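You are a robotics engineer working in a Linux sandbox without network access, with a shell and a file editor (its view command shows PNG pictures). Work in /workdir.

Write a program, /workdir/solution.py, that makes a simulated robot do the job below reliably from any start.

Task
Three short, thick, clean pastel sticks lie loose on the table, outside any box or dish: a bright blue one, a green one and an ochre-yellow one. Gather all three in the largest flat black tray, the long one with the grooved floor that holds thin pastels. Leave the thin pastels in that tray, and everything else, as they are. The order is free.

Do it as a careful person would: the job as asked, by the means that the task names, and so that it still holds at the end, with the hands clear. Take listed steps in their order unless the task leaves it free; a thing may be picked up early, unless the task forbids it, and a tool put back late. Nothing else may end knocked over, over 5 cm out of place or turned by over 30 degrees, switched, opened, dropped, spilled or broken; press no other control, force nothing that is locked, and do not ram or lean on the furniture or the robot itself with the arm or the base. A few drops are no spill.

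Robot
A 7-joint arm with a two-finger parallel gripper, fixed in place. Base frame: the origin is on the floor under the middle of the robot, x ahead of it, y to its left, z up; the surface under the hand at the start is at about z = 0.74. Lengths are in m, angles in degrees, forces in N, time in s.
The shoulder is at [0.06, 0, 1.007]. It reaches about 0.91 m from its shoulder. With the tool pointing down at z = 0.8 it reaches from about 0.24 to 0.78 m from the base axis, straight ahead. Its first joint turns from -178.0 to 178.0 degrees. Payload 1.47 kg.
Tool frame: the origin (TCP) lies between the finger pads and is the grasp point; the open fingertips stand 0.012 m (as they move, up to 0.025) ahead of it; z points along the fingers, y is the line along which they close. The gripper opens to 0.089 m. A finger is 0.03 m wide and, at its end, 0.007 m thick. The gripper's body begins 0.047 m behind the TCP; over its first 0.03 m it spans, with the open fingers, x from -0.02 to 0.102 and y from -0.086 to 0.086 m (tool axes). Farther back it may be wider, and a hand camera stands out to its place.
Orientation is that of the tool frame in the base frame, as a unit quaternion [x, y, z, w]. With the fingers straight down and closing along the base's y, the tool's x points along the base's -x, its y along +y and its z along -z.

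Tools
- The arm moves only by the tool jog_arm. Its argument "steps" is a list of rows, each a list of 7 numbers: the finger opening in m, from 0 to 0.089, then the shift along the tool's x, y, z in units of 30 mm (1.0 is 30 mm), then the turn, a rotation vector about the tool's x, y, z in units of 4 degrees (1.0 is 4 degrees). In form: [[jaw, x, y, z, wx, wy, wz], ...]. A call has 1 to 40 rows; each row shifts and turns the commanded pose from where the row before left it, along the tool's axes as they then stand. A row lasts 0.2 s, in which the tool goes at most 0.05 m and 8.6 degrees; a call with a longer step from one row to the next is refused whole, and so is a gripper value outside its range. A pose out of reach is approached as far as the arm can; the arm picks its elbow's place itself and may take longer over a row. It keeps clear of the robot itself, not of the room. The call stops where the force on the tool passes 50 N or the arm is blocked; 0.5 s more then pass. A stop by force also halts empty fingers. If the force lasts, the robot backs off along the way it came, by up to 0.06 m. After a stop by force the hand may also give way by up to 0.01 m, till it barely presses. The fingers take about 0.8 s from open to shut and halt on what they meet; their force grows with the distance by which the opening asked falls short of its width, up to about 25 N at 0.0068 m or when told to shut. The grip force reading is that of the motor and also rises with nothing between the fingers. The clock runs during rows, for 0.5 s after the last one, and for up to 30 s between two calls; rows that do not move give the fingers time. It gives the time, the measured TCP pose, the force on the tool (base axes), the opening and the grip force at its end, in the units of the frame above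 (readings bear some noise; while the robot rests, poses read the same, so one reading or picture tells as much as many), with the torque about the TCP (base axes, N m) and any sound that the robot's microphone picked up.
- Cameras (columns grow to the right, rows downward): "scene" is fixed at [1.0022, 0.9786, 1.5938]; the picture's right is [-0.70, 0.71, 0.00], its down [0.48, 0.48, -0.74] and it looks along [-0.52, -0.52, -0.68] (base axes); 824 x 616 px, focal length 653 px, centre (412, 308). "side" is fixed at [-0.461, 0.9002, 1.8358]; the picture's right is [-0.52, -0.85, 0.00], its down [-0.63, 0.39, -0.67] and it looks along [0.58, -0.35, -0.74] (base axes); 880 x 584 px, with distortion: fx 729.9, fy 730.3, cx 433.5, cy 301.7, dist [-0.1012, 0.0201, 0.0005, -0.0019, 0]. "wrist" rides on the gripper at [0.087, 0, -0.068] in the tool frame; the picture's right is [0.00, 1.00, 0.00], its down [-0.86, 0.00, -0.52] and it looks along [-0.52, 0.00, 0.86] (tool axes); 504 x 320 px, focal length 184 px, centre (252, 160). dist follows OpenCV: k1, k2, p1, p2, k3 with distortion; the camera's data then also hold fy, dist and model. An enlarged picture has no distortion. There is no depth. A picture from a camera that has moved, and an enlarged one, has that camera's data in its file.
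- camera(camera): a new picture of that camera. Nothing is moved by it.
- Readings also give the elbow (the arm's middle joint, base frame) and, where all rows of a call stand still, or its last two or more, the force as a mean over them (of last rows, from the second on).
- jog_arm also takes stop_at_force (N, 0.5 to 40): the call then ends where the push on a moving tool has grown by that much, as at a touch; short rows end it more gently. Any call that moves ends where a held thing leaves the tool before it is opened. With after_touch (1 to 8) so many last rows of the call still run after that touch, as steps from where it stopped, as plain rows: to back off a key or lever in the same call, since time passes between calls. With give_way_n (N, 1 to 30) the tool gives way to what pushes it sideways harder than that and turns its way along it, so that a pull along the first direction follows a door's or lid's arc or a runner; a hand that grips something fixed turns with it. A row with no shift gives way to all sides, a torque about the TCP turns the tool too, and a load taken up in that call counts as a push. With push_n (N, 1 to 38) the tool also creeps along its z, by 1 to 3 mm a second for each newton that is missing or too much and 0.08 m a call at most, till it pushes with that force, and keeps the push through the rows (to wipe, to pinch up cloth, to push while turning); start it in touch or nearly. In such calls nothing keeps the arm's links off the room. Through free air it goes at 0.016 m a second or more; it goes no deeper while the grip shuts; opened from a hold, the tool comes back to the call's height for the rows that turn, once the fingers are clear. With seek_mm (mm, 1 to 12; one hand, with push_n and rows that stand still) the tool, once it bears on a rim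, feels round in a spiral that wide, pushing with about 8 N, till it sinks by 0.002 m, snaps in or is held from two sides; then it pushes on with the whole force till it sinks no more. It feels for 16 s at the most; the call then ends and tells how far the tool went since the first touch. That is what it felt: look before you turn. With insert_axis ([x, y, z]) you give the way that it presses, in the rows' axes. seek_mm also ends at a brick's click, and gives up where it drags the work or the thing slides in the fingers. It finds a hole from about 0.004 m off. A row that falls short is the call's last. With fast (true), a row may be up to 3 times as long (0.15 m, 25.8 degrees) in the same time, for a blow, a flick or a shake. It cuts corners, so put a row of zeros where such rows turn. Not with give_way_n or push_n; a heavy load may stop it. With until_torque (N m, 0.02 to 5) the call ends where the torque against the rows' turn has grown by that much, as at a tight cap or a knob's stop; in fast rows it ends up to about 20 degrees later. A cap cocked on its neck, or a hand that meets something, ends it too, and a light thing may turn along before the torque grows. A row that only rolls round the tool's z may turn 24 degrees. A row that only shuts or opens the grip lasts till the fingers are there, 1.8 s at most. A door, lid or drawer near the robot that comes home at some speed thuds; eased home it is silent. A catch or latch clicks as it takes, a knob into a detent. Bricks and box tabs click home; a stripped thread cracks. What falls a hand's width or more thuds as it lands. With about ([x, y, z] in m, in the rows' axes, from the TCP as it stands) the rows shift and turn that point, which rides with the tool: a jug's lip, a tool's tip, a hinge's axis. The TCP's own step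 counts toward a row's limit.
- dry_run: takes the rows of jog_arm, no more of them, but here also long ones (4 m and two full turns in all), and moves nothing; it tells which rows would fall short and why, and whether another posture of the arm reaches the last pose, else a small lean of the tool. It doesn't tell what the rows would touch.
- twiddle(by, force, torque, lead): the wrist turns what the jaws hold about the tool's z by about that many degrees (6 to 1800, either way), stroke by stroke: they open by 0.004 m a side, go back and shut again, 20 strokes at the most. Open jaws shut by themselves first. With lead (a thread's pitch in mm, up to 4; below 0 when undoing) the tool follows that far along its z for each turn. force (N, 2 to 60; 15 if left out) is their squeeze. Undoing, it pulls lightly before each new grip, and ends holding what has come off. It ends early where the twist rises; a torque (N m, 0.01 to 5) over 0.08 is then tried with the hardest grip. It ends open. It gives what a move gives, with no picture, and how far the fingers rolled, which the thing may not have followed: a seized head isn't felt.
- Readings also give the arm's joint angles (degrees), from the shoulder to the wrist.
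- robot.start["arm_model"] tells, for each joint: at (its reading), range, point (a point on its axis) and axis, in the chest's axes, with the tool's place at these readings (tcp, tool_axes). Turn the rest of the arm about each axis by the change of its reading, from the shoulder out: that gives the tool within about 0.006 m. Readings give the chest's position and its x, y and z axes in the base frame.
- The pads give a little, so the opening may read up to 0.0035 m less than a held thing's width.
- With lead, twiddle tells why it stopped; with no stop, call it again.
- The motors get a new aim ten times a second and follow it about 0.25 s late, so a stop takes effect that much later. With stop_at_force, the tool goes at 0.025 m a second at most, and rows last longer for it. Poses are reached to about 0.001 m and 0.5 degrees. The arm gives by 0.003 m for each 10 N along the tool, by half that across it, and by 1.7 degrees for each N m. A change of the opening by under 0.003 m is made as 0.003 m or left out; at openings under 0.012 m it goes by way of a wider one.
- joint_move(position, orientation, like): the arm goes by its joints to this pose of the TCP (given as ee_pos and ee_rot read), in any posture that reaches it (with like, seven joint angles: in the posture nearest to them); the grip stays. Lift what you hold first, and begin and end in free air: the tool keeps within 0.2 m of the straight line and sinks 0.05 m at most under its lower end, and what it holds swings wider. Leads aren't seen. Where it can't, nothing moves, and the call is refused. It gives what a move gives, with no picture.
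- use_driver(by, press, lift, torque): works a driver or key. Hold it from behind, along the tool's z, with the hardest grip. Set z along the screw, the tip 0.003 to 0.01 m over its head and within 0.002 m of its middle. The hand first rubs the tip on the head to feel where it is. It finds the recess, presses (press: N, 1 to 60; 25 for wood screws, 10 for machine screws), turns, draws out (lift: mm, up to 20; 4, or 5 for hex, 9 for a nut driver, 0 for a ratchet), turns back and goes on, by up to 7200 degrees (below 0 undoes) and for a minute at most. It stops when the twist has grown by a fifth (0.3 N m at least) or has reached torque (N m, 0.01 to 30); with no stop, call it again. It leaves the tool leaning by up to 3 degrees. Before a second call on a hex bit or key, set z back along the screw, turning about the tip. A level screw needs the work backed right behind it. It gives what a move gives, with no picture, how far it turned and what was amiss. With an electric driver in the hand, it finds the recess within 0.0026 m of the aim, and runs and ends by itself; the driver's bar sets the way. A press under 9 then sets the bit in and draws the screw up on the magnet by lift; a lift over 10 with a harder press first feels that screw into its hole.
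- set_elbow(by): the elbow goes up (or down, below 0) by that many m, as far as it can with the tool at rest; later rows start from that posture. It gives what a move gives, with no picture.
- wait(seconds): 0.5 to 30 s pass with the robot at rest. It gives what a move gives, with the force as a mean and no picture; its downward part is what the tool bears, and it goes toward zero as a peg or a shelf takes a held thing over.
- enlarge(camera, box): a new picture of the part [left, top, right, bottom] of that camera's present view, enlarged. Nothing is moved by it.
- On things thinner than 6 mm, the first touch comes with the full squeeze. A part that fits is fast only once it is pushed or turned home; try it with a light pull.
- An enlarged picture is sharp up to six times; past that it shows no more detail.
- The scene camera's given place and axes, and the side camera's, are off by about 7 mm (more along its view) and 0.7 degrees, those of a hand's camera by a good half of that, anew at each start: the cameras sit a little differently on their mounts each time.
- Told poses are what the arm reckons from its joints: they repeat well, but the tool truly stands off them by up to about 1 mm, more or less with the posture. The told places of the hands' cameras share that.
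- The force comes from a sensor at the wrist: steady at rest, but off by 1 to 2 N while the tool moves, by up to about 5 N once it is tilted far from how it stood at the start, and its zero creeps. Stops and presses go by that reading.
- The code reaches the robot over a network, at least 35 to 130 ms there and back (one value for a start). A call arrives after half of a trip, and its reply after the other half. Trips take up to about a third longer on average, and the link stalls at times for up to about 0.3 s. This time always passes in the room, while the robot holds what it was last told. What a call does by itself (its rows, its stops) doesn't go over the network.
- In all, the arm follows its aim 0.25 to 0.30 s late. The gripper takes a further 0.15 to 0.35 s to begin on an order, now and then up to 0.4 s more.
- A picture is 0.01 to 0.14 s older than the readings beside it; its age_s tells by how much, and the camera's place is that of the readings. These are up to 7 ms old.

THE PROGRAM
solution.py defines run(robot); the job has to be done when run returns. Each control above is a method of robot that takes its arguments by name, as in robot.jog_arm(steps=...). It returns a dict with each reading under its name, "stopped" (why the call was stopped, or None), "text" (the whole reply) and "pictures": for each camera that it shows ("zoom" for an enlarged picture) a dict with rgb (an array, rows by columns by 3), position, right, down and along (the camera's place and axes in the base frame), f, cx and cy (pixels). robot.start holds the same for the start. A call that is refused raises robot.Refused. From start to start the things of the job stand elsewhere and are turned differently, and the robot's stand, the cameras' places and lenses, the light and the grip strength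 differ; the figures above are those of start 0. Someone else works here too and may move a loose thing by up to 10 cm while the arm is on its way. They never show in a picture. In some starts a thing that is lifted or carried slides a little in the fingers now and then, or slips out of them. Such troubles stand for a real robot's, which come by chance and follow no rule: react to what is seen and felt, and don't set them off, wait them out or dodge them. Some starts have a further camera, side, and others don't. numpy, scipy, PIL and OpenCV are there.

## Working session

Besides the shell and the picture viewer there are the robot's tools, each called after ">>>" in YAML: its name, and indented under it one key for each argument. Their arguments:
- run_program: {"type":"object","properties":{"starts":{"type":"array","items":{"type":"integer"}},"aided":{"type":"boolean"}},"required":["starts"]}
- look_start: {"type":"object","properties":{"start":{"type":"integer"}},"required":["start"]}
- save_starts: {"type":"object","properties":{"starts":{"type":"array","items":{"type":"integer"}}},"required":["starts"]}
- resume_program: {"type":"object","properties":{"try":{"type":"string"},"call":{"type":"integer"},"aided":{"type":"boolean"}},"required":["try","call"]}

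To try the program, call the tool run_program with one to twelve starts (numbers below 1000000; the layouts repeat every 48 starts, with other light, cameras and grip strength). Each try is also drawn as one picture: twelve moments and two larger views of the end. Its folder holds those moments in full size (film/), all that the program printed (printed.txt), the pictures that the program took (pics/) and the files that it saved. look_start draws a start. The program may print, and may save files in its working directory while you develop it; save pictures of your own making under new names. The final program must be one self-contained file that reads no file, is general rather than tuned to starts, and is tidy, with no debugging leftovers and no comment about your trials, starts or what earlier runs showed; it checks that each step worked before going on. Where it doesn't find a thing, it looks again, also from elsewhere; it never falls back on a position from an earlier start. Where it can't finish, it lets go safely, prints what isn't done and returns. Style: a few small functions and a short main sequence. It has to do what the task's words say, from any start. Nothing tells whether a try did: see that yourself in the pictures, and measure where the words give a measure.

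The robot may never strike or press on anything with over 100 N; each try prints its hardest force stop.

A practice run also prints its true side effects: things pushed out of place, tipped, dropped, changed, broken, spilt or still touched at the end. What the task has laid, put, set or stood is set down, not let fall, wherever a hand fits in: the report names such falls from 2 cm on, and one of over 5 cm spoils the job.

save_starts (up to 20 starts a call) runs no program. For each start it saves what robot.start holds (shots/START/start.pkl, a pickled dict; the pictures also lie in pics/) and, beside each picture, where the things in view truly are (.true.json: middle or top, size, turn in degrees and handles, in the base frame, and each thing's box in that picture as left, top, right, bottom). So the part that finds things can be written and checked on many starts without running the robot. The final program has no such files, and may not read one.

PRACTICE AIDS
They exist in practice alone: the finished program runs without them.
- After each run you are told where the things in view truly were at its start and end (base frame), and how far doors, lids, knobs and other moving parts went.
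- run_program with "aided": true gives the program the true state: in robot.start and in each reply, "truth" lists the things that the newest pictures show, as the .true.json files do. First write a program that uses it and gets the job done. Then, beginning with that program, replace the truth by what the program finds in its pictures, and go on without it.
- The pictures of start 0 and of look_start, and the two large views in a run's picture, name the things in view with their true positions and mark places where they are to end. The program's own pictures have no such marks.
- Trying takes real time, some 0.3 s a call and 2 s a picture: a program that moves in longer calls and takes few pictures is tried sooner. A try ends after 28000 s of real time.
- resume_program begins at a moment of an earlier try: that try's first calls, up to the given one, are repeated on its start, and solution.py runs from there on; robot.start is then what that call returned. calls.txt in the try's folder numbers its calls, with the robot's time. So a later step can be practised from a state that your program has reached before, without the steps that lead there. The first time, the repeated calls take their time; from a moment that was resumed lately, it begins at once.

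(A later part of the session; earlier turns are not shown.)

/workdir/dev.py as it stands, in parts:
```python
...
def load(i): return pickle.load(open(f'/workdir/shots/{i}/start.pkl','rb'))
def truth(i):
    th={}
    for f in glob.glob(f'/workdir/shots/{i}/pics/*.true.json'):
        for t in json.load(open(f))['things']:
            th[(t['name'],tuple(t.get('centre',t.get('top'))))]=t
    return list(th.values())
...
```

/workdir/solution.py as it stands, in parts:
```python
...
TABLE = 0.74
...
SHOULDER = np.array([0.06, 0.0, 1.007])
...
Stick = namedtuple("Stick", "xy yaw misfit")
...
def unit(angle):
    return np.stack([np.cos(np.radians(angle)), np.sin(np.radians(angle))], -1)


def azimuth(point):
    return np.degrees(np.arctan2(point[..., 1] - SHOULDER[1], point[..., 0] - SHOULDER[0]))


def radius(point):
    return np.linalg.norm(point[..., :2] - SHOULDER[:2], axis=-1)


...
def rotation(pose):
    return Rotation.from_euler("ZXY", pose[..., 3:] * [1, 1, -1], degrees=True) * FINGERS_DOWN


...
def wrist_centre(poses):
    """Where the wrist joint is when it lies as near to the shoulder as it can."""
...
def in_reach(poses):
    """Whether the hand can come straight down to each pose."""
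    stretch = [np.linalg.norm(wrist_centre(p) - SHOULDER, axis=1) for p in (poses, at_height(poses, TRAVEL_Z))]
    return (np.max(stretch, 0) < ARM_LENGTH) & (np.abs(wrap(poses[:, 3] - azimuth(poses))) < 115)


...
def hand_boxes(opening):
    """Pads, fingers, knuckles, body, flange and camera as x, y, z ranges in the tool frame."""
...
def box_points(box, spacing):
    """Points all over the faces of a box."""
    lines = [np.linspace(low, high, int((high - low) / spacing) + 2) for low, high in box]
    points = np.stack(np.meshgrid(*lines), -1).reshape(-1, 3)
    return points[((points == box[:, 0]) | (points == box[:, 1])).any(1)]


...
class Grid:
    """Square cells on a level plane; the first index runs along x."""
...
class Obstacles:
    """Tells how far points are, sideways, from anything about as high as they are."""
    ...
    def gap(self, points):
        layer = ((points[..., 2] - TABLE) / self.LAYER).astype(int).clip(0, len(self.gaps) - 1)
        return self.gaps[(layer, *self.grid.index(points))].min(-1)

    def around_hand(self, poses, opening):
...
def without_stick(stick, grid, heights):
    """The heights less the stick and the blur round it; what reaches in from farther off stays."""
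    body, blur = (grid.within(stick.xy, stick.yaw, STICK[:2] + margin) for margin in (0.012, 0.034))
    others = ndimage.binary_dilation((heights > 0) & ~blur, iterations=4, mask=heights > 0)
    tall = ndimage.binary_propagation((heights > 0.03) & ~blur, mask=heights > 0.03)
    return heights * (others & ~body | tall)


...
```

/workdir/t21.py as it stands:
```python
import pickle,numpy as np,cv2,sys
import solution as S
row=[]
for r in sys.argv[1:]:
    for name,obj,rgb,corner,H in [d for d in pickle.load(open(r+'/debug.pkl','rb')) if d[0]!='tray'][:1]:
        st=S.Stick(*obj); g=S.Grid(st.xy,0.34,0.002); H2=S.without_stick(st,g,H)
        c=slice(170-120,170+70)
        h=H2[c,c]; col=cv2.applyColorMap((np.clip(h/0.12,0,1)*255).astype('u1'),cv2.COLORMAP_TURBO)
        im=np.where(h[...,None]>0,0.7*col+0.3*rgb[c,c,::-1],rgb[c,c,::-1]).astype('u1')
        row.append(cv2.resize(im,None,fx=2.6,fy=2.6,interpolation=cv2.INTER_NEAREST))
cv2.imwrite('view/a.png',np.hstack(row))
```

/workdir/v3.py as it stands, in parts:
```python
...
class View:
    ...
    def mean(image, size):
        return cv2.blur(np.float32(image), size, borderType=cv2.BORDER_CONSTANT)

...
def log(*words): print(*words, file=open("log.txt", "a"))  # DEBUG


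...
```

View /workdir/runs/008_start35/film.png

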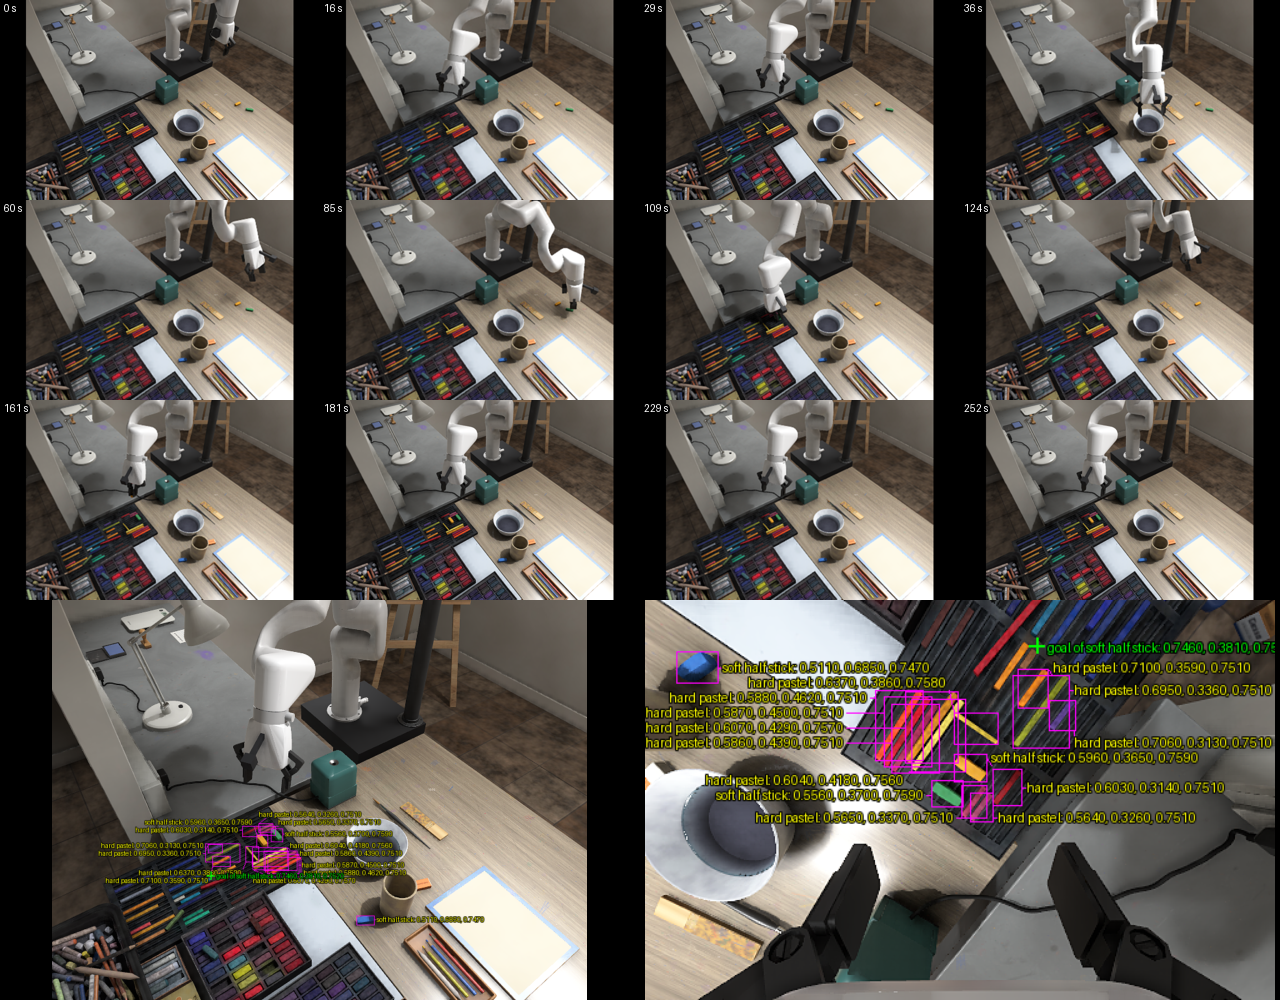

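>>> run_program:
  starts: [4,18,19,21,23,24,26,29,30,31]

```text
start 4: the program ran to its end; ended at 249 s after 137 calls; force stops 0; side effects: none; picture: runs/009_start4/film.png
truly, at the start (base frame, m): soft half stick middle [0.569, 0.72, 0.747], turned 104.0 degrees; slotted pastel tray top [0.796, 0.381, 0.752], turned -90.0 degrees; soft half stick middle [0.091, 0.528, 0.747], turned 99.0 degrees; soft half stick middle [0.139, 0.502, 0.747], turned 79.0 degrees; sanding paddle middle [0.242, 0.54, 0.743], turned -87.0 degrees; bristle brush middle [0.3, 0.51, 0.746], turned -87.0 degrees
truly, at the end (base frame, m): soft half stick middle [0.569, 0.72, 0.747], turned 104.0 degrees; slotted pastel tray top [0.796, 0.381, 0.752], turned -90.0 degrees; soft half stick middle [0.606, 0.369, 0.759], turned 90.0 degrees; soft half stick middle [0.645, 0.368, 0.759], turned 90.0 degrees; hard pastel middle [0.615, 0.337, 0.751], turned 0.0 degrees; hard pastel middle [0.614, 0.326, 0.751], turned 0.0 degrees; hard pastel middle [0.653, 0.314, 0.751], turned 0.0 degrees; hard pastel middle [0.654, 0.418, 0.756], turned 178.0 degrees; hard pastel middle [0.687, 0.386, 0.758], turned -88.0 degrees; hard pastel middle [0.657, 0.429, 0.757], turned 177.0 degrees; hard pastel middle [0.636, 0.439, 0.751], turned -1.0 degrees; hard pastel middle [0.637, 0.45, 0.751], turned 0.0 degrees; hard pastel middle [0.637, 0.462, 0.751], turned 0.0 degrees; hard pastel middle [0.744, 0.336, 0.751], turned 0.0 degrees; hard pastel middle [0.759, 0.359, 0.751], turned 0.0 degrees; hard pastel middle [0.756, 0.313, 0.751], turned 0.0 degrees
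The blue stick: there is no room or reach for a grip.
The blue stick: there is no room or reach for a grip.
The blue stick: there is no room or reach for a grip.
The blue stick: there is no room or reach for a grip.
Not in the tray: blue

start 18: the program ran to its end; ended at 205 s after 112 calls; force stops 0; side effects: none; picture: runs/009_start18/film.png
truly, at the start (base frame, m): soft half stick middle [0.121, 0.597, 0.747], turned -137.0 degrees; slotted pastel tray top [0.746, 0.381, 0.752], turned -91.0 degrees; soft half stick middle [-0.007, 0.713, 0.747], turned 38.0 degrees; soft half stick middle [0.132, 0.48, 0.747], turned 50.0 degrees; sanding paddle middle [0.192, 0.54, 0.743], turned -87.0 degrees; bristle brush middle [0.25, 0.51, 0.746], turned -87.0 degrees; electric pencil sharpener middle [0.335, 0.315, 0.801], turned -90.0 degrees; shavings tray middle [0.322, 0.315, 0.765], turned -90.0 degrees; water bowl middle [0.375, 0.555, 0.771], turned -90.0 degrees
truly, at the end (base frame, m): soft half stick middle [0.557, 0.368, 0.759], turned -91.0 degrees; slotted pastel tray top [0.746, 0.381, 0.752], turned -91.0 degrees; soft half stick middle [0.598, 0.365, 0.759], turned 89.0 degrees; soft half stick middle [0.653, 0.299, 0.759], turned -1.0 degrees; hard pastel middle [0.565, 0.337, 0.751], turned -1.0 degrees; hard pastel middle [0.564, 0.326, 0.751], turned -1.0 degrees; hard pastel middle [0.603, 0.314, 0.751], turned -1.0 degrees; hard pastel middle [0.637, 0.386, 0.758], turned -88.0 degrees; hard pastel middle [0.604, 0.418, 0.756], turned 178.0 degrees; hard pastel middle [0.607, 0.429, 0.757], turned 177.0 degrees; hard pastel middle [0.586, 0.439, 0.751], turned -1.0 degrees; hard pastel middle [0.587,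 0.45, 0.751], turned -1.0 degrees; hard pastel middle [0.587, 0.462, 0.751], turned -1.0 degrees; hard pastel middle [0.694, 0.336, 0.751], turned -1.0 degrees; hard pastel middle [0.709, 0.359, 0.751], turned -1.0 degrees; hard pastel middle [0.706, 0.313, 0.751], turned -1.0 degrees
All three sticks are in the tray.

start 19: the program ran to its end; ended at 201 s after 110 calls; force stops 0; side effects: none; picture: runs/009_start19/film.png
truly, at the start (base frame, m): soft half stick middle [0.144, 0.693, 0.747], turned -69.0 degrees; slotted pastel tray top [0.746, 0.381, 0.752], turned -91.0 degrees; soft half stick middle [0.063, 0.532, 0.747], turned -122.0 degrees; soft half stick middle [0.081, 0.73, 0.747], turned 169.0 degrees; electric pencil sharpener middle [0.335, 0.315, 0.801], turned -90.0 degrees; hard pastel middle [0.564, 0.326, 0.751], turned -1.0 degrees; shavings tray middle [0.322, 0.315, 0.765], turned -90.0 degrees; hard pastel middle [0.565, 0.337, 0.751], turned -1.0 degrees; hard pastel middle [0.603, 0.314, 0.751], turned -1.0 degrees; electric pencil sharpener cord middle [0.55, 0.146, 0.748]; hard pastel middle [0.604, 0.418, 0.756], turned 178.0 degrees; hard pastel middle [0.637, 0.386, 0.758], turned -88.0 degrees; hard pastel middle [0.607, 0.429, 0.757], turned 177.0 degrees; hard pastel middle [0.586, 0.439, 0.751], turned -1.0 degrees; hard pastel middle [0.587, 0.45, 0.751], turned -1.0 degrees; hard pastel middle [0.587, 0.462, 0.751], turned -1.0 degrees
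truly, at the end (base frame, m): soft half stick middle [0.557, 0.368, 0.759], turned -91.0 degrees; slotted pastel tray top [0.746, 0.381, 0.752], turned -91.0 degrees; soft half stick middle [0.6, 0.366, 0.759], turned -91.0 degrees; soft half stick middle [0.628, 0.298, 0.759], turned 14.0 degrees; hard pastel middle [0.565, 0.337, 0.751], turned -1.0 degrees; hard pastel middle [0.564, 0.326, 0.751], turned -1.0 degrees; hard pastel middle [0.603, 0.314, 0.751], turned -1.0 degrees; hard pastel middle [0.637, 0.386, 0.758], turned -88.0 degrees; hard pastel middle [0.604, 0.418, 0.756], turned 178.0 degrees; hard pastel middle [0.607, 0.429, 0.757], turned 177.0 degrees; hard pastel middle [0.586, 0.439, 0.751], turned -1.0 degrees; hard pastel middle [0.587, 0.45, 0.751], turned -1.0 degrees; hard pastel middle [0.587, 0.462, 0.751], turned -1.0 degrees; hard pastel middle [0.694, 0.336, 0.751], turned -1.0 degrees; hard pastel middle [0.709, 0.359, 0.751], turned -1.0 degrees; hard pastel middle [0.706, 0.313, 0.751], turned -1.0 degrees
All three sticks are in the tray.

start 21: the program ran to its end; ended at 203 s after 110 calls; force stops 0; side effects: none; picture: runs/009_start21/film.png
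truly, at the start (base frame, m): soft half stick middle [0.114, 0.852, 0.747], turned -47.0 degrees; slotted pastel tray top [0.746, 0.381, 0.752], turned -91.0 degrees; soft half stick middle [0.08, 0.549, 0.747], turned 95.0 degrees; soft half stick middle [0.035, 0.735, 0.747], turned 171.0 degrees
truly, at the end (base frame, m): soft half stick middle [0.551, 0.367, 0.759], turned -89.0 degrees; slotted pastel tray top [0.746, 0.381, 0.752], turned -91.0 degrees; soft half stick middle [0.594, 0.368, 0.759], turned 90.0 degrees; soft half stick middle [0.626, 0.297, 0.759], turned 15.0 degrees; hard pastel middle [0.565, 0.337, 0.751], turned -1.0 degrees; hard pastel middle [0.564, 0.326, 0.751], turned -1.0 degrees; hard pastel middle [0.603, 0.314, 0.751], turned -1.0 degrees; hard pastel middle [0.637, 0.386, 0.758], turned -88.0 degrees; hard pastel middle [0.604, 0.418, 0.756], turned 178.0 degrees; hard pastel middle [0.607, 0.429, 0.757], turned 177.0 degrees; hard pastel middle [0.586, 0.439, 0.751], turned -1.0 degrees; hard pastel middle [0.587, 0.45, 0.751], turned -1.0 degrees; hard pastel middle [0.587, 0.462, 0.751], turned -1.0 degrees; hard pastel middle [0.694, 0.336, 0.751], turned -1.0 degrees; hard pastel middle [0.709, 0.359, 0.751], turned -1.0 degrees; hard pastel middle [0.706, 0.313, 0.751], turned -1.0 degrees
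All three sticks are in the tray.

start 23: the program ran to its end; ended at 207 s after 110 calls; force stops 0; side effects: none; picture: runs/009_start23/film.png
truly, at the start (base frame, m): soft half stick middle [0.098, 0.798, 0.747], turned -146.0 degrees; slotted pastel tray top [0.746, 0.381, 0.752], turned -91.0 degrees; soft half stick middle [0.013, 0.62, 0.747], turned 102.0 degrees; soft half stick middle [0.024, 0.567, 0.747], turned -118.0 degrees; sharpener feeler middle [0.335, 0.315, 0.821], slid to -0.0 (shut 0.0, open 0.004); electric pencil sharpener middle [0.335, 0.315, 0.801], turned -90.0 degrees; shavings tray middle [0.322, 0.315, 0.765], turned -90.0 degrees; hard pastel middle [0.564, 0.326, 0.751], turned -1.0 degrees; hard pastel middle [0.565, 0.337, 0.751], turned -1.0 degrees; hard pastel middle [0.603, 0.314, 0.751], turned -1.0 degrees; hard pastel middle [0.604, 0.418, 0.756], turned 178.0 degrees; hard pastel middle [0.586, 0.439, 0.751], turned -1.0 degrees; hard pastel middle [0.607, 0.429, 0.757], turned 177.0 degrees; hard pastel middle [0.587, 0.45, 0.751], turned -1.0 degrees; hard pastel middle [0.637, 0.386, 0.758], turned -88.0 degrees; hard pastel middle [0.587, 0.462, 0.751], turned -1.0 degrees
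truly, at the end (base frame, m): soft half stick middle [0.555, 0.366, 0.759], turned -90.0 degrees; slotted pastel tray top [0.746, 0.381, 0.752], turned -91.0 degrees; soft half stick middle [0.599, 0.367, 0.759], turned 90.0 degrees; soft half stick middle [0.655, 0.3, 0.759], turned -180.0 degrees; hard pastel middle [0.565, 0.337, 0.751], turned -1.0 degrees; hard pastel middle [0.564, 0.326, 0.751], turned -1.0 degrees; hard pastel middle [0.603, 0.314, 0.751], turned -1.0 degrees; hard pastel middle [0.637, 0.386, 0.758], turned -88.0 degrees; hard pastel middle [0.604, 0.418, 0.756], turned 178.0 degrees; hard pastel middle [0.607, 0.429, 0.757], turned 177.0 degrees; hard pastel middle [0.586, 0.439, 0.751], turned -1.0 degrees; hard pastel middle [0.587, 0.45, 0.751], turned -1.0 degrees; hard pastel middle [0.587, 0.462, 0.751], turned -1.0 degrees; hard pastel middle [0.694, 0.336, 0.751], turned -1.0 degrees; hard pastel middle [0.709, 0.359, 0.751], turned -1.0 degrees; hard pastel middle [0.706, 0.313, 0.751], turned -1.0 degrees
truly, parts that move: sharpener feeler slides from 0 (shut) to 4 (open) mm: -0 at the start, -0 to -0 on the way, -0 at the end
All three sticks are in the tray.

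start 24: the program ran to its end; ended at 214 s after 111 calls; force stops 0; side effects: none; picture: runs/009_start24/film.png
truly, at the start (base frame, m): soft half stick middle [0.123, 0.699, 0.747], turned -31.0 degrees; slotted pastel tray top [0.746, 0.431, 0.752], turned -91.0 degrees; soft half stick middle [0.055, 0.845, 0.747], turned 28.0 degrees; soft half stick middle [0.251, 0.693, 0.747], turned 177.0 degrees; sharpener feeler middle [0.335, 0.365, 0.821], slid to -0.0 (shut 0.0, open 0.004); electric pencil sharpener middle [0.335, 0.365, 0.801], turned -90.0 degrees; shavings tray middle [0.322, 0.365, 0.765], turned -90.0 degrees; hard pastel middle [0.564, 0.376, 0.751], turned -1.0 degrees; hard pastel middle [0.565, 0.387, 0.751], turned -1.0 degrees; hard pastel middle [0.603, 0.364, 0.751], turned -1.0 degrees; electric pencil sharpener cord middle [0.55, 0.196, 0.748]; hard pastel middle [0.604, 0.468, 0.756], turned 178.0 degrees; hard pastel middle [0.586, 0.489, 0.751], turned -1.0 degrees; hard pastel middle [0.607, 0.479, 0.757], turned 177.0 degrees; water bowl middle [0.375, 0.605, 0.771], turned -90.0 degrees; hard pastel middle [0.587, 0.5, 0.751], turned -1.0 degrees
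truly, at the end (base frame, m): soft half stick middle [0.555, 0.424, 0.759], turned -90.0 degrees; slotted pastel tray top [0.746, 0.431, 0.752], turned -91.0 degrees; soft half stick middle [0.606, 0.413, 0.759], turned -91.0 degrees; soft half stick middle [0.655, 0.353, 0.759], turned 134.0 degrees; hard pastel middle [0.565, 0.387, 0.751], turned -1.0 degrees; hard pastel middle [0.564, 0.376, 0.751], turned -1.0 degrees; hard pastel middle [0.603, 0.364, 0.751], turned -1.0 degrees; hard pastel middle [0.637, 0.436, 0.758], turned -88.0 degrees; hard pastel middle [0.604, 0.468, 0.756], turned 178.0 degrees; hard pastel middle [0.607, 0.479, 0.757], turned 177.0 degrees; hard pastel middle [0.586, 0.489, 0.751], turned -1.0 degrees; hard pastel middle [0.587, 0.5, 0.751], turned -1.0 degrees; hard pastel middle [0.588, 0.512, 0.751], turned -1.0 degrees; hard pastel middle [0.695, 0.386, 0.751], turned -1.0 degrees; hard pastel middle [0.706, 0.363, 0.751], turned -1.0 degrees; hard pastel middle [0.71, 0.409, 0.751], turned -1.0 degrees
truly, parts that move: sharpener feeler slides from 0 (shut) to 4 (open) mm: -0 at the start, -0 to -0 on the way, -0 at the end
All three sticks are in the tray.

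start 26: the program ran to its end; ended at 206 s after 113 calls; force stops 0; side effects: none; picture: runs/009_start26/film.png
truly, at the start (base frame, m): soft half stick middle [0.785, -0.129, 0.747], turned 152.0 degrees; slotted pastel tray top [0.381, -0.746, 0.752], turned 179.0 degrees; soft half stick middle [0.866, -0.065, 0.747], turned -14.0 degrees; soft half stick middle [0.689, -0.062, 0.747], turned 19.0 degrees; sanding paddle middle [0.54, -0.192, 0.743], turned -177.0 degrees; bristle brush middle [0.51, -0.25, 0.746], turned -177.0 degrees; electric pencil sharpener middle [0.315, -0.335, 0.801], turned 180.0 degrees
truly, at the end (base frame, m): soft half stick middle [0.386, -0.562, 0.759], turned 180.0 degrees; slotted pastel tray top [0.381, -0.746, 0.752], turned 179.0 degrees; soft half stick middle [0.365, -0.593, 0.759], turned -91.0 degrees; soft half stick middle [0.299, -0.658, 0.759], turned -90.0 degrees; hard pastel middle [0.337, -0.565, 0.751], turned -91.0 degrees; hard pastel middle [0.326, -0.564, 0.751], turned -91.0 degrees; hard pastel middle [0.314, -0.603, 0.751], turned -91.0 degrees; hard pastel middle [0.418, -0.604, 0.756], turned 88.0 degrees; hard pastel middle [0.385, -0.637, 0.758], turned -178.0 degrees; hard pastel middle [0.429, -0.607, 0.757], turned 87.0 degrees; hard pastel middle [0.439, -0.586, 0.751], turned -91.0 degrees; hard pastel middle [0.45, -0.587, 0.751], turned -91.0 degrees; hard pastel middle [0.461, -0.588, 0.751], turned -91.0 degrees; hard pastel middle [0.336, -0.694, 0.751], turned -91.0 degrees; hard pastel middle [0.358, -0.71, 0.751], turned -91.0 degrees; hard pastel middle [0.313, -0.706, 0.751], turned -91.0 degrees
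All three sticks are in the tray.

start 29: the program ran to its end; ended at 203 s after 113 calls; force stops 0; side effects: none; picture: runs/009_start29/film.png
truly, at the start (base frame, m): soft half stick middle [0.151, 0.545, 0.747], turned -83.0 degrees; slotted pastel tray top [0.796, 0.381, 0.752], turned -91.0 degrees; soft half stick middle [0.071, 0.762, 0.747], turned 29.0 degrees; soft half stick middle [0.103, 0.695, 0.747], turned -118.0 degrees; electric pencil sharpener middle [0.385, 0.315, 0.801], turned -90.0 degrees; shavings tray middle [0.372, 0.315, 0.765], turned -90.0 degrees; bristle brush middle [0.3, 0.51, 0.746], turned -87.0 degrees; sanding paddle middle [0.242, 0.54, 0.743], turned -87.0 degrees; water bowl middle [0.425, 0.555, 0.771], turned -90.0 degrees; hard pastel middle [0.614, 0.326, 0.751], turned -1.0 degrees; hard pastel middle [0.615, 0.337, 0.751], turned -1.0 degrees; hard pastel middle [0.636, 0.439, 0.751], turned -1.0 degrees; hard pastel middle [0.637, 0.45, 0.751], turned -1.0 degrees; hard pastel middle [0.653, 0.314, 0.751], turned -1.0 degrees; hard pastel middle [0.654, 0.418, 0.756], turned 178.0 degrees; hard pastel middle [0.637, 0.462, 0.751], turned -1.0 degrees
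truly, at the end (base frame, m): soft half stick middle [0.606, 0.37, 0.759], turned -91.0 degrees; slotted pastel tray top [0.796, 0.381, 0.752], turned -91.0 degrees; soft half stick middle [0.646, 0.366, 0.759], turned 89.0 degrees; soft half stick middle [0.704, 0.295, 0.759], turned 164.0 degrees; hard pastel middle [0.615, 0.337, 0.751], turned -1.0 degrees; hard pastel middle [0.614, 0.326, 0.751], turned -1.0 degrees; hard pastel middle [0.653, 0.314, 0.751], turned -1.0 degrees; hard pastel middle [0.654, 0.418, 0.756], turned 178.0 degrees; hard pastel middle [0.687, 0.386, 0.758], turned -88.0 degrees; hard pastel middle [0.657, 0.429, 0.757], turned 177.0 degrees; hard pastel middle [0.636, 0.439, 0.751], turned -1.0 degrees; hard pastel middle [0.637, 0.45, 0.751], turned -1.0 degrees; hard pastel middle [0.638, 0.462, 0.751], turned -1.0 degrees; hard pastel middle [0.744, 0.336, 0.751], turned -1.0 degrees; hard pastel middle [0.76, 0.359, 0.751], turned -1.0 degrees; hard pastel middle [0.756, 0.313, 0.751], turned -1.0 degrees
All three sticks are in the tray.

start 30: the program ran to its end; ended at 201 s after 111 calls; force stops 0; side effects: none; picture: runs/009_start30/film.png
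truly, at the start (base frame, m): soft half stick middle [0.131, 0.72, 0.747], turned 72.0 degrees; slotted pastel tray top [0.746, 0.381, 0.752], turned -91.0 degrees; soft half stick middle [0.079, 0.473, 0.747], turned 138.0 degrees; soft half stick middle [0.06, 0.557, 0.747], turned 46.0 degrees; electric pencil sharpener middle [0.335, 0.315, 0.801], turned -90.0 degrees; shavings tray middle [0.322, 0.315, 0.765], turned -90.0 degrees; electric pencil sharpener cord middle [0.55, 0.146, 0.748]; hard pastel middle [0.564, 0.326, 0.751], turned -1.0 degrees; hard pastel middle [0.565, 0.337, 0.751], turned -1.0 degrees; hard pastel middle [0.603, 0.314, 0.751], turned -1.0 degrees; hard pastel middle [0.637, 0.386, 0.758], turned -88.0 degrees; hard pastel middle [0.604, 0.418, 0.756], turned 178.0 degrees; hard pastel middle [0.607, 0.429, 0.757], turned 177.0 degrees; hard pastel middle [0.586, 0.439, 0.751], turned -1.0 degrees; hard pastel middle [0.587, 0.45, 0.751], turned -1.0 degrees; hard pastel middle [0.694, 0.336, 0.751], turned -1.0 degrees
truly, at the end (base frame, m): soft half stick middle [0.554, 0.368, 0.759], turned 90.0 degrees; slotted pastel tray top [0.746, 0.381, 0.752], turned -91.0 degrees; soft half stick middle [0.594, 0.369, 0.759], turned 90.0 degrees; soft half stick middle [0.651, 0.297, 0.759], turned 0.0 degrees; hard pastel middle [0.565, 0.337, 0.751], turned -1.0 degrees; hard pastel middle [0.564, 0.326, 0.751], turned -1.0 degrees; hard pastel middle [0.603, 0.314, 0.751], turned -1.0 degrees; hard pastel middle [0.637, 0.386, 0.758], turned -88.0 degrees; hard pastel middle [0.604, 0.418, 0.756], turned 178.0 degrees; hard pastel middle [0.607, 0.429, 0.757], turned 177.0 degrees; hard pastel middle [0.586, 0.439, 0.751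], turned -1.0 degrees; hard pastel middle [0.587, 0.451, 0.751], turned -1.0 degrees; hard pastel middle [0.588, 0.462, 0.751], turned -1.0 degrees; hard pastel middle [0.695, 0.336, 0.751], turned -1.0 degrees; hard pastel middle [0.71, 0.359, 0.751], turned -1.0 degrees; hard pastel middle [0.706, 0.313, 0.751], turned -1.0 degrees
All three sticks are in the tray.

start 31: the program ran to its end; ended at 213 s after 112 calls; force stops 0; side effects: none; picture: runs/009_start31/film.png
truly, at the start (base frame, m): soft half stick middle [0.866, -0.118, 0.747], turned -145.0 degrees; slotted pastel tray top [0.381, -0.746, 0.752], turned 179.0 degrees; soft half stick middle [0.568, 0.019, 0.747], turned -2.0 degrees; soft half stick middle [0.578, -0.087, 0.747], turned 30.0 degrees; sanding paddle middle [0.54, -0.192, 0.743], turned -177.0 degrees; bristle brush middle [0.51, -0.25, 0.746], turned -177.0 degrees; electric pencil sharpener middle [0.315, -0.335, 0.801], turned 180.0 degrees
truly, at the end (base frame, m): soft half stick middle [0.368, -0.555, 0.759], turned 179.0 degrees; slotted pastel tray top [0.381, -0.746, 0.752], turned 179.0 degrees; soft half stick middle [0.365, -0.595, 0.759], turned -1.0 degrees; soft half stick middle [0.299, -0.653, 0.759], turned -91.0 degrees; hard pastel middle [0.337, -0.565, 0.751], turned -91.0 degrees; hard pastel middle [0.326, -0.564, 0.751], turned -91.0 degrees; hard pastel middle [0.314, -0.603, 0.751], turned -91.0 degrees; hard pastel middle [0.418, -0.604, 0.756], turned 88.0 degrees; hard pastel middle [0.386, -0.637, 0.758], turned -178.0 degrees; hard pastel middle [0.429, -0.607, 0.757], turned 87.0 degrees; hard pastel middle [0.439, -0.586, 0.751], turned -91.0 degrees;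 hard pastel middle [0.45, -0.587, 0.751], turned -91.0 degrees; hard pastel middle [0.462, -0.588, 0.751], turned -91.0 degrees; hard pastel middle [0.336, -0.694, 0.751], turned -91.0 degrees; hard pastel middle [0.358, -0.71, 0.751], turned -91.0 degrees; hard pastel middle [0.313, -0.706, 0.751], turned -91.0 degrees
All three sticks are in the tray.
```

```bash
cd /workdir && python t21.py runs/009_start4 && cat > t23.py <<'EOF'
import pickle,numpy as np,cv2,sys,itertools,time
import solution as S
from solution import *
np.set_printoptions(suppress=True,precision=3,linewidth=200)
for run in ('runs/009_start4','runs/008_start35'):
  for name,obj,rgb,corner,H in [d for d in pickle.load(open(run+'/debug.pkl','rb')) if d[0]=='blue'][:1]:
    st=S.Stick(*obj); g=S.Grid(st.xy,0.34,0.002); H2=S.without_stick(st,g,H)
    ob=Obstacles(g,H2)
    for kind in ('top',):
        ch=np.array(list(itertools.product((-0.01,0,0.01),range(-110,111,10),range(-60,61,10),range(-10,71,10))),float)
        poses=np.zeros((len(ch),6)); poses[:,3:]=ch[:,1:]; poses[:,3]+=azimuth(st.xy)
        tips=box_points(np.array([[-0.016,0.016],[-0.007,0.007],[0.0245,0.0245]]),1)
        R=rotation(poses).as_matrix()
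        T=tips@R.transpose(0,2,1)
        low=T[np.arange(len(T)),T[:,:,2].argmin(1)]
        poses[:,:3]=np.c_[st.xy+ch[:,:1]*unit(st.yaw),np.full(len(ch),TABLE+0.014)]-low
        ok=in_reach(poses); poses=poses[ok]; ch=ch[ok]
        gaps=ob.around_hand(poses,0.0)
        o=np.argsort(-gaps)
        print(run,kind,len(poses),'az',azimuth(st.xy),radius(st.xy),st.yaw)
        for i in o[:6]: print(ch[i],gaps[i].round(4),np.linalg.norm(wrist_centre(poses[i:i+1])-SHOULDER).round(3))
        for lim in (0,10,20,30,40):
            m=np.flatnonzero(np.abs(ch[:,2])<=lim)
            if len(m): i=m[gaps[m].argmax()]; print('  lean<=',lim,ch[i],gaps[i].round(4))
EOF
python t23.py
```

```text
runs/009_start4 top 744 az 54.800465087727204 0.8815073094209328 104.60696047680503
[ -0.01 -50.    50.    20.  ] 0.0064 0.643
[  0. -90.  50.   0.] 0.002 0.643
[  0. -20. -20.  70.] 0.0 0.642
[ -0.01  50.   -50.    20.  ] 0.0 0.642
[ -0.01  60.   -60.    10.  ] 0.0 0.638
[ -0.01  50.   -40.    40.  ] 0.0 0.636
  lean<= 0 [ -0.01 -30.     0.    60.  ] 0.0
  lean<= 10 [ -0.01 -30.     0.    60.  ] 0.0
  lean<= 20 [ -0.01 -40.    20.    60.  ] 0.0
  lean<= 30 [ -0.01 -40.    20.    60.  ] 0.0
  lean<= 40 [ -0.01 -60.    40.    30.  ] 0.0
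runs/008_start35 top 2618 az 56.563054660175936 0.8202524691117389 153.33064446817949
[ -0.01 -30.    60.    20.  ] 0.0384 0.616
[ -0.01 -40.    60.    10.  ] 0.0384 0.62
[ -0.01 -60.    40.     0.  ] 0.038 0.63
[ -0.01 -40.    50.    10.  ] 0.0372 0.626
[-0.01  0.   60.   40.  ] 0.0368 0.636
[ -0.01 -10.    60.    30.  ] 0.0368 0.639
  lean<= 0 [-0.01 40.    0.   60.  ] 0.0312
  lean<= 10 [ -0.01  50.   -10.    70.  ] 0.032
  lean<= 20 [ -0.01  50.   -10.    70.  ] 0.032
  lean<= 30 [ -0.01  50.   -10.    70.  ] 0.032
  lean<= 40 [ -0.01 -60.    40.     0.  ] 0.038
```

View /workdir/view/a.png

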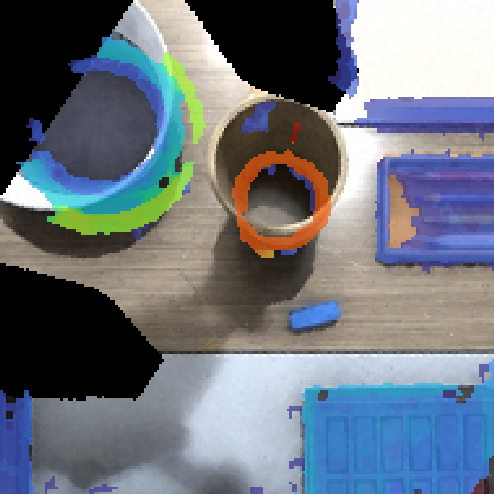

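```bash
cd /workdir && cat > t23.py <<'EOF'
import pickle,numpy as np,cv2,sys,itertools,time
import solution as S
from solution import *
np.set_printoptions(suppress=True,precision=3,linewidth=200)
for run in ('runs/009_start4',):
  for name,obj,rgb,corner,H in [d for d in pickle.load(open(run+'/debug.pkl','rb')) if d[0]=='blue'][:4]:
    st=S.Stick(*obj); g=S.Grid(st.xy,0.34,0.002); H2=S.without_stick(st,g,H)
    ob=Obstacles(g,H2)
    for kind in ('top',):
        ch=np.array(list(itertools.product((-0.013,0,0.013),range(-30,31,5),range(20,71,5),range(-120,121,15))),float)
        Rr=Rotation.from_euler('ZYZ',np.c_[ch[:,1]+azimuth(st.xy),-ch[:,2],ch[:,3]],degrees=True)
        poses=np.zeros((len(ch),6)); poses[:,3:]=Rr.as_euler('ZXY',degrees=True)*[1,1,-1]
        tips=box_points(np.array([[-0.016,0.016],[-0.007,0.007],[0.0245,0.0245]]),1)
        R=rotation(poses).as_matrix()
        T=tips@R.transpose(0,2,1)
        w=np.exp(-(T[:,:,2]-T[:,:,2].min(1,keepdims=True))/0.002); w/=w.sum(1,keepdims=True)
        low=(T*w[...,None]).sum(1); low[:,2]=T[:,:,2].min(1)
        poses[:,:3]=np.c_[st.xy+ch[:,:1]*unit(st.yaw),np.full(len(ch),TABLE+0.014)]-low
        ok=in_reach(poses); poses=poses[ok]; ch=ch[ok]
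        gaps=ob.around_hand(poses,0.0)
        o=np.argsort(-gaps)
        print(run,kind,len(poses),'az',azimuth(st.xy),radius(st.xy),st.yaw)
        for i in o[:6]:
            p=poses[i]; parts=[ob.gap(rotation(p).apply(box_points(b,0.005))+p[:3]) for b in hand_boxes(0)]
            print(ch[i],p[3:].round(),gaps[i].round(4),np.linalg.norm(wrist_centre(poses[i:i+1])-SHOULDER).round(3),(np.array(parts)*1000).round().astype(int))
EOF
python t23.py
```

```text
runs/009_start4 top 1377 az 54.800465087727204 0.8815073094209328 104.60696047680503
[ -0.013  20.     55.    -75.   ] [10. 52. 20.] 0.014 0.643 [ 26  36  44  44  26  36  40  35  15  15 108  53]
[-0.013 30.    60.    45.   ] [111. -38.  51.] 0.0104 0.642 [28 32 32 34 22 22 19 15 12 10 54 18]
[  -0.013   25.      50.    -105.   ] [-33.  48. -17.] 0.0084 0.643 [ 14  18  16  19  16  22  22  21   7   8 129  74]
[  -0.013   25.      55.    -120.   ] [-55.  45. -36.] 0.0072 0.639 [ 16  18  14  13  20  26  24  25   7   7 110  75]
[ -0.013  10.     50.    -75.   ] [-3. 48. 17.] 0.0044 0.641 [28 39 37 35 26 37 36 30 10  0 96 66]
[ -0.013  20.     55.    -60.   ] [30. 45. 36.] 0.004 0.643 [ 26  35  42  42  27  38  34  24   4  26 111  51]
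runs/009_start4 top 1377 az 54.80491080232981 0.8815005267632404 104.84854119967729
[ -0.013  20.     55.    -75.   ] [10. 52. 20.] 0.014 0.643 [ 28  39  44  44  26  38  40  35  17  14 108  52]
[-0.013 30.    60.    45.   ] [111. -38.  51.] 0.01 0.642 [29 32 32 34 22 22 19 16 12  8 55 16]
[  -0.013   25.      50.    -105.   ] [-33.  48. -17.] 0.0084 0.643 [ 15  18  17  20  18  23  22  22   7   9 129  68]
[  -0.013   25.      55.    -120.   ] [-55.  45. -36.] 0.008 0.639 [ 17  18  15  14  22  26  25  25   7   7 110  72]
[ -0.013  10.     50.    -75.   ] [-3. 48. 17.] 0.006 0.641 [31 40 38 35 29 38 36 30 11  2 96 61]
[-0.013 25.    55.    45.   ] [110. -35.  45.] 0.004 0.641 [ 28  33  30  30  24  20  16   8   4  13 113 148]
runs/009_start4 top 1377 az 54.80949629685299 0.8815250816335662 104.6675150966463
[ -0.013  20.     55.    -75.   ] [10. 52. 20.] 0.0144 0.643 [ 26  36  44  44  26  36  40  35  15  13 106  52]
[  -0.013   25.      50.    -105.   ] [-33.  48. -17.] 0.0084 0.643 [ 14  18  17  20  17  22  22  22   7   8 122  68]
[  -0.013   25.      55.    -120.   ] [-55.  45. -36.] 0.0072 0.639 [ 16  18  15  13  21  26  25  25   6   6 107  74]
[ -0.013  10.     50.    -75.   ] [-3. 48. 17.] 0.0064 0.641 [29 39 38 35 26 37 36 30 11  2 96 62]
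[-0.013 30.    60.    45.   ] [111. -38.  51.] 0.006 0.642 [28 32 32 34 22 22 19 15 12 10 45  6]
[ -0.013  20.     55.    -60.   ] [30. 45. 36.] 0.004 0.643 [ 26  37  42  43  27  38  34  24   4  26 106  35]
runs/009_start4 top 1381 az 54.80041182705726 0.8814960037659747 104.43673777141694
[ -0.013  20.     55.    -75.   ] [10. 52. 20.] 0.0144 0.643 [ 26  35  44  44  25  35  40  34  15  14 106  56]
[ -0.013  30.     60.    -90.   ] [-5. 60.  0.] 0.0132 0.643 [ 28  36  36  38  28  36  36  36  20  12 114  60]
[-0.013 30.    60.    45.   ] [111. -38.  51.] 0.0108 0.642 [28 32 32 34 22 22 18 15 12 10 96 16]
[  -0.013   25.      55.    -120.   ] [-55.  45. -36.] 0.008 0.639 [ 16  18  14  14  20  26  24  25   6   6 109  78]
[  -0.013   25.      50.    -105.   ] [-33.  48. -17.] 0.0072 0.643 [ 14  18  16  19  16  22  22  21   7   9 127  72]
[ -0.013  25.     60.    -60.   ] [39. 49. 41.] 0.0064 0.644 [26 35 45 45 27 38 36 25  6 29 87 50]
```

```bash
cd /workdir && cat > t24.py <<'EOF'
import glob,re,sys,numpy as np,dev
for run in sorted(glob.glob('runs/%s_start*'%sys.argv[1])):
    n=int(run.split('start')[1])%48
    try: log=open(run+'/log.txt').read()
    except Exception: continue
    T=[np.array(t['centre'][:2]) for t in dev.truth(n) if 'half' in t['name']]
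    st=[np.array(m.split(','),float) for m in re.findall(r'stick Stick\(xy=array\(\[(.*?)\]',log)]
    err=[int(round(1000*min(np.linalg.norm(s-t) for t in T))) for s in st] if T else None
    last={}
    for c,o in re.findall(r'in tray (\w+) \[(.*?)\] \[',log): last[c]=re.sub(r'array|[\(\)\[\]\. ]','',o)
    print(run[5:],err,last,re.findall(r'down (\S+) (\S+)',log),re.findall(r'release .*gap (\S+)',log))
EOF
python t24.py '00[89]'
```

```text
008_start1030 [0, 0, 1] {'blue': '-3,0', 'green': '-1,-1', 'ochre': '0,-1'} [('0.0022', '0.0141'), ('0.0006', '0.0141'), ('0.0044', '0.0141')] ['0.0060', '0.0060', '0.0060']
008_start113 [0, 1, 1] {'blue': '-1,-1', 'green': '-1,-1', 'ochre': '1,-0'} [('0.0004', '0.014'), ('0.0008', '0.014'), ('0.0003', '0.014')] ['0.0060', '0.0060', '0.0060']
008_start14 [2, 1, 1] {'blue': '1,-1', 'green': '-0,-0', 'ochre': '-1,-2'} [('0.0005', '0.014'), ('0.0004', '0.014'), ('0.0003', '0.0382')] ['0.0060', '0.0060', '0.0028']
008_start20 [2, 2, 1] {'blue': '-0,1', 'green': '-1,0', 'ochre': '1,1'} [('-0.0007', '0.0144'), ('-0.0002', '0.0141'), ('0.0005', '0.0141')] ['0.0060', '0.0060', '0.0060']
008_start25 [1, 1, 1] {'blue': '-2,-1', 'green': '-1,-2', 'ochre': '1,-3'} [('-0.0003', '0.0141'), ('0.0060', '0.0141'), ('0.0005', '0.038')] ['0.0060', '0.0060', '0.0020']
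008_start28 [1, 2, 2] {'blue': '-1,0', 'green': '1,-1', 'ochre': '1,0'} [('0.0011', '0.0148'), ('0.0012', '0.038'), ('0.0006', '0.0141')] ['0.0060', '0.0060', '0.0060']
008_start35 [1, 1, 0, 1, 0, 1] {'green': '-2,-0', 'ochre': '-1,-1'} [('0.0038', '0.014'), ('0.0048', '0.014')] ['0.0060', '0.0060']
008_start64 [1, 2, 1] {'blue': '-0,-1', 'green': '1,0', 'ochre': '1,-0'} [('0.0005', '0.0141'), ('0.0005', '0.0141'), ('0.0003', '0.0141')] ['0.0060', '0.0060', '0.0060']
009_start18 [1, 1, 1] {'blue': '0,-1', 'green': '1,-0', 'ochre': '-0,-0'} [('0.0007', '0.0139'), ('0.0045', '0.0139'), ('0.0042', '0.0139')] ['0.0060', '0.0060', '0.0060']
009_start19 [3, 2, 2] {'blue': '0,-1', 'green': '2,-1', 'ochre': '1,-0'} [('0.0002', '0.0141'), ('0.0003', '0.0141'), ('0.0009', '0.038')] ['0.0060', '0.0060', '0.0040']
009_start21 [0, 1, 1] {'blue': '-2,-1', 'green': '0,1', 'ochre': '-0,0'} [('-0.0012', '0.0141'), ('0.0015', '0.0141'), ('0.0025', '0.0381')] ['0.0060', '0.0060', '0.0040']
009_start23 [1, 1, 1] {'blue': '-1,-2', 'green': '1,-0', 'ochre': '-1,0'} [('-0.0006', '0.014'), ('0.0005', '0.014'), ('0.0005', '0.014')] ['0.0060', '0.0060', '0.0060']
009_start24 [1, 2, 1] {'blue': '-1,-1', 'green': '-1,-1', 'ochre': '2,-1'} [('0.0028', '0.0141'), ('0.0010', '0.038'), ('0.0086', '0.0141')] ['0.0060', '0.0060', '0.0060']
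009_start26 [1, 2, 1] {'blue': '-1,3', 'green': '1,2', 'ochre': '-1,-2'} [('0.0015', '0.0148'), ('0.0030', '0.014'), ('0.0023', '0.014')] ['0.0060', '0.0060', '0.0060']
009_start29 [2, 2, 2] {'blue': '-1,-1', 'green': '-1,-1', 'ochre': '3,-4'} [('0.0064', '0.014'), ('0.0044', '0.014'), ('0.0036', '0.014')] ['0.0060', '0.0060', '0.0056']
009_start30 [2, 2, 2] {'blue': '-2,-1', 'green': '-2,0', 'ochre': '-1,-1'} [('0.0039', '0.0141'), ('0.0012', '0.0141'), ('-0.0004', '0.0141')] ['0.0060', '0.0060', '0.0060']
009_start31 [1, 1, 1] {'blue': '-2,3', 'green': '-1,1', 'ochre': '-0,1'} [('0.0006', '0.0139'), ('0.0003', '0.0139'), ('0.0005', '0.0139')] ['0.0060', '0.0060', '0.0060']
009_start4 [1, 0, 0, 1, 1, 1] {'green': '0,-1', 'ochre': '-0,-1'} [('0.0003', '0.014'), ('0.0016', '0.014')] ['0.0060', '0.0060']
```

```bash
cd /workdir && grep -h -B4 "down 0.00[3-9]" runs/009_start2[49]/log.txt runs/009_start18/log.txt | cut -c1-150; grep -h "stopped" runs/00[89]*/log.txt | wc -l; grep -n -i "stopped" runs/009_start24/calls.txt | head; sed -n 30,45p runs/009_start24/calls.txt | cut -c1-220
```

```text
  tray Tray(xy=array([0.745, 0.431]), yaw=-1, score=0.14674095809459686)
  release [  0.656   0.352   0.784 314.      0.     24.821] cost 38.3 gap 0.0060
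  stopped: stopped in row 16 [  0.657   0.353   0.792 -46.107   0.199  24.636] [-0.4, -0.2, -0.1] 0.0141
  stopped: stopped in row 3: [  0.656   0.352   0.792 -46.117   0.155  24.532] [-0.1, -0.7, 0.5] 0.0141
  down 0.0086 0.0141 [-0.1, -0.7, 0.5]
--
  tray Tray(xy=array([0.792, 0.38 ]), yaw=-1, score=0.14641211926937103)
  release [ 0.605  0.369  0.781 89.     0.    14.818] cost 34.5 gap 0.0060
  stopped: stopped in row 16 [ 0.606  0.368  0.787 88.955  0.134 14.621] [0.5, -0.2, 0.5] 0.014
  stopped: stopped in row 3: [ 0.605  0.368  0.787 88.955  0.134 14.621] [0.4, -0.1, 1.3] 0.014
  down 0.0064 0.014 [0.4, -0.1, 1.3]
--
  tray Tray(xy=array([0.792, 0.378]), yaw=-1, score=0.1456330567598343)
  release [ 0.646  0.366  0.783 89.     0.    30.142] cost 36.2 gap 0.0060
  stopped: stopped in row 18 [ 0.646  0.367  0.787 89.062  0.256 30.508] [0.6, -0.5, 1.5] 0.014
  stopped: stopped in row 3: [ 0.645  0.367  0.787 89.062  0.256 30.508] [0.4, -0.5, 1.6] 0.014
  down 0.0044 0.014 [0.4, -0.5, 1.6]
--
  tray Tray(xy=array([0.792, 0.38 ]), yaw=-1, score=0.13803815841674805)
  release [  0.702   0.296   0.781 344.      0.     14.867] cost 39.7 gap 0.0056
  stopped: stopped in row 19 [  0.702   0.296   0.784 -16.353  -0.086  14.75 ] [0.5, -0.6, 0.9] 0.014
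  stopped: stopped in row 3: [  0.702   0.296   0.784 -16.353  -0.086  14.75 ] [0.4, -0.8, 1.0] 0.014
  down 0.0036 0.014 [0.4, -0.8, 1.0]
--
  tray Tray(xy=array([0.744, 0.381]), yaw=-1, score=0.13109631836414337)
  release [ 0.599  0.367  0.781 89.     0.    15.118] cost 34.2 gap 0.0060
  stopped: stopped in row 17 [ 0.599  0.367  0.785 88.854 -0.015 14.793] [0.3, -0.4, -0.4] 0.0139
  stopped: stopped in row 3: [ 0.599  0.367  0.785 88.854 -0.015 14.793] [-0.1, -0.5, -0.3] 0.0139
  down 0.0045 0.0139 [-0.1, -0.5, -0.3]
--
  tray Tray(xy=array([0.744, 0.381]), yaw=-1, score=0.13370013236999512)
  release [ 0.655  0.299  0.781 -1.     0.    15.108] cost 36.6 gap 0.0060
  stopped: stopped in row 18 [ 0.655  0.299  0.785 -0.598 -0.152 15.061] [1.1, -0.5, -0.3] 0.0139
  stopped: stopped in row 3: [ 0.654  0.299  0.785 -0.598 -0.152 15.061] [0.9, -0.4, -0.4] 0.0139
  down 0.0042 0.0139 [0.9, -0.4, -0.4]
64
30 38.3 s jog_arm
31 38.4 s camera
32 39.4 s jog_arm
33 39.5 s camera
34 41.6 s jog_arm
35 41.7 s camera
36 55.8 s jog_arm
37 55.9 s camera
38 61.4 s jog_arm
39 61.5 s camera
40 64.6 s jog_arm
41 66.0 s jog_arm
42 68.0 s jog_arm
43 71.7 s jog_arm
44 71.8 s camera
45 77.4 s jog_arm
```

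```bash
cd /workdir && cat > t25.py <<'EOF'
import glob,sys,numpy as np,cv2,json,re
rows=[]
for run in sys.argv[1:]:
    calls=[l.split() for l in open(run+'/calls.txt') if re.match(r'\d+ ',l)]
    fs=sorted(glob.glob(run+'/pics/*_wrist.png'))
    ims=[]
    for f in fs:
        im=cv2.imread(f)
        # closed fingers: dark at centre bottom
        if im[235:250,225:240].mean()<60 and im[235:250,264:279].mean()<60 and im[275:300,215:235].mean()<70:
            c=cv2.resize(im[170:290,192:312],None,fx=2.6,fy=2.6,interpolation=cv2.INTER_CUBIC)
            c=(255*(c/255.)**0.7).astype('u1')
            cv2.putText(c,run[-7:]+' '+f[-13:-10],(3,14),0,0.5,(0,255,255),1); ims.append(c)
    print(run,len(ims))
    ims=(ims+[ims[0]*0]*4)[:4]
    rows.append(np.hstack(ims))
cv2.imwrite('view/a.png',np.vstack(rows))
EOF
python t25.py runs/009_start24 runs/009_start29 runs/009_start23; head -c 600 runs/009_start24/pics/044_wrist.json
```

```text
runs/009_start24 1
runs/009_start29 7
runs/009_start23 8
{"position": [0.0656, 0.734, 1.013], "right": [0.526, 0.8504, 0.0004], "down": [0.8169, -0.5054, 0.2781], "along": [0.2367, -0.146, -0.9605], "f": 183.6, "cx": 252.0, "cy": 160.0, "age_s": 0.021}
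```

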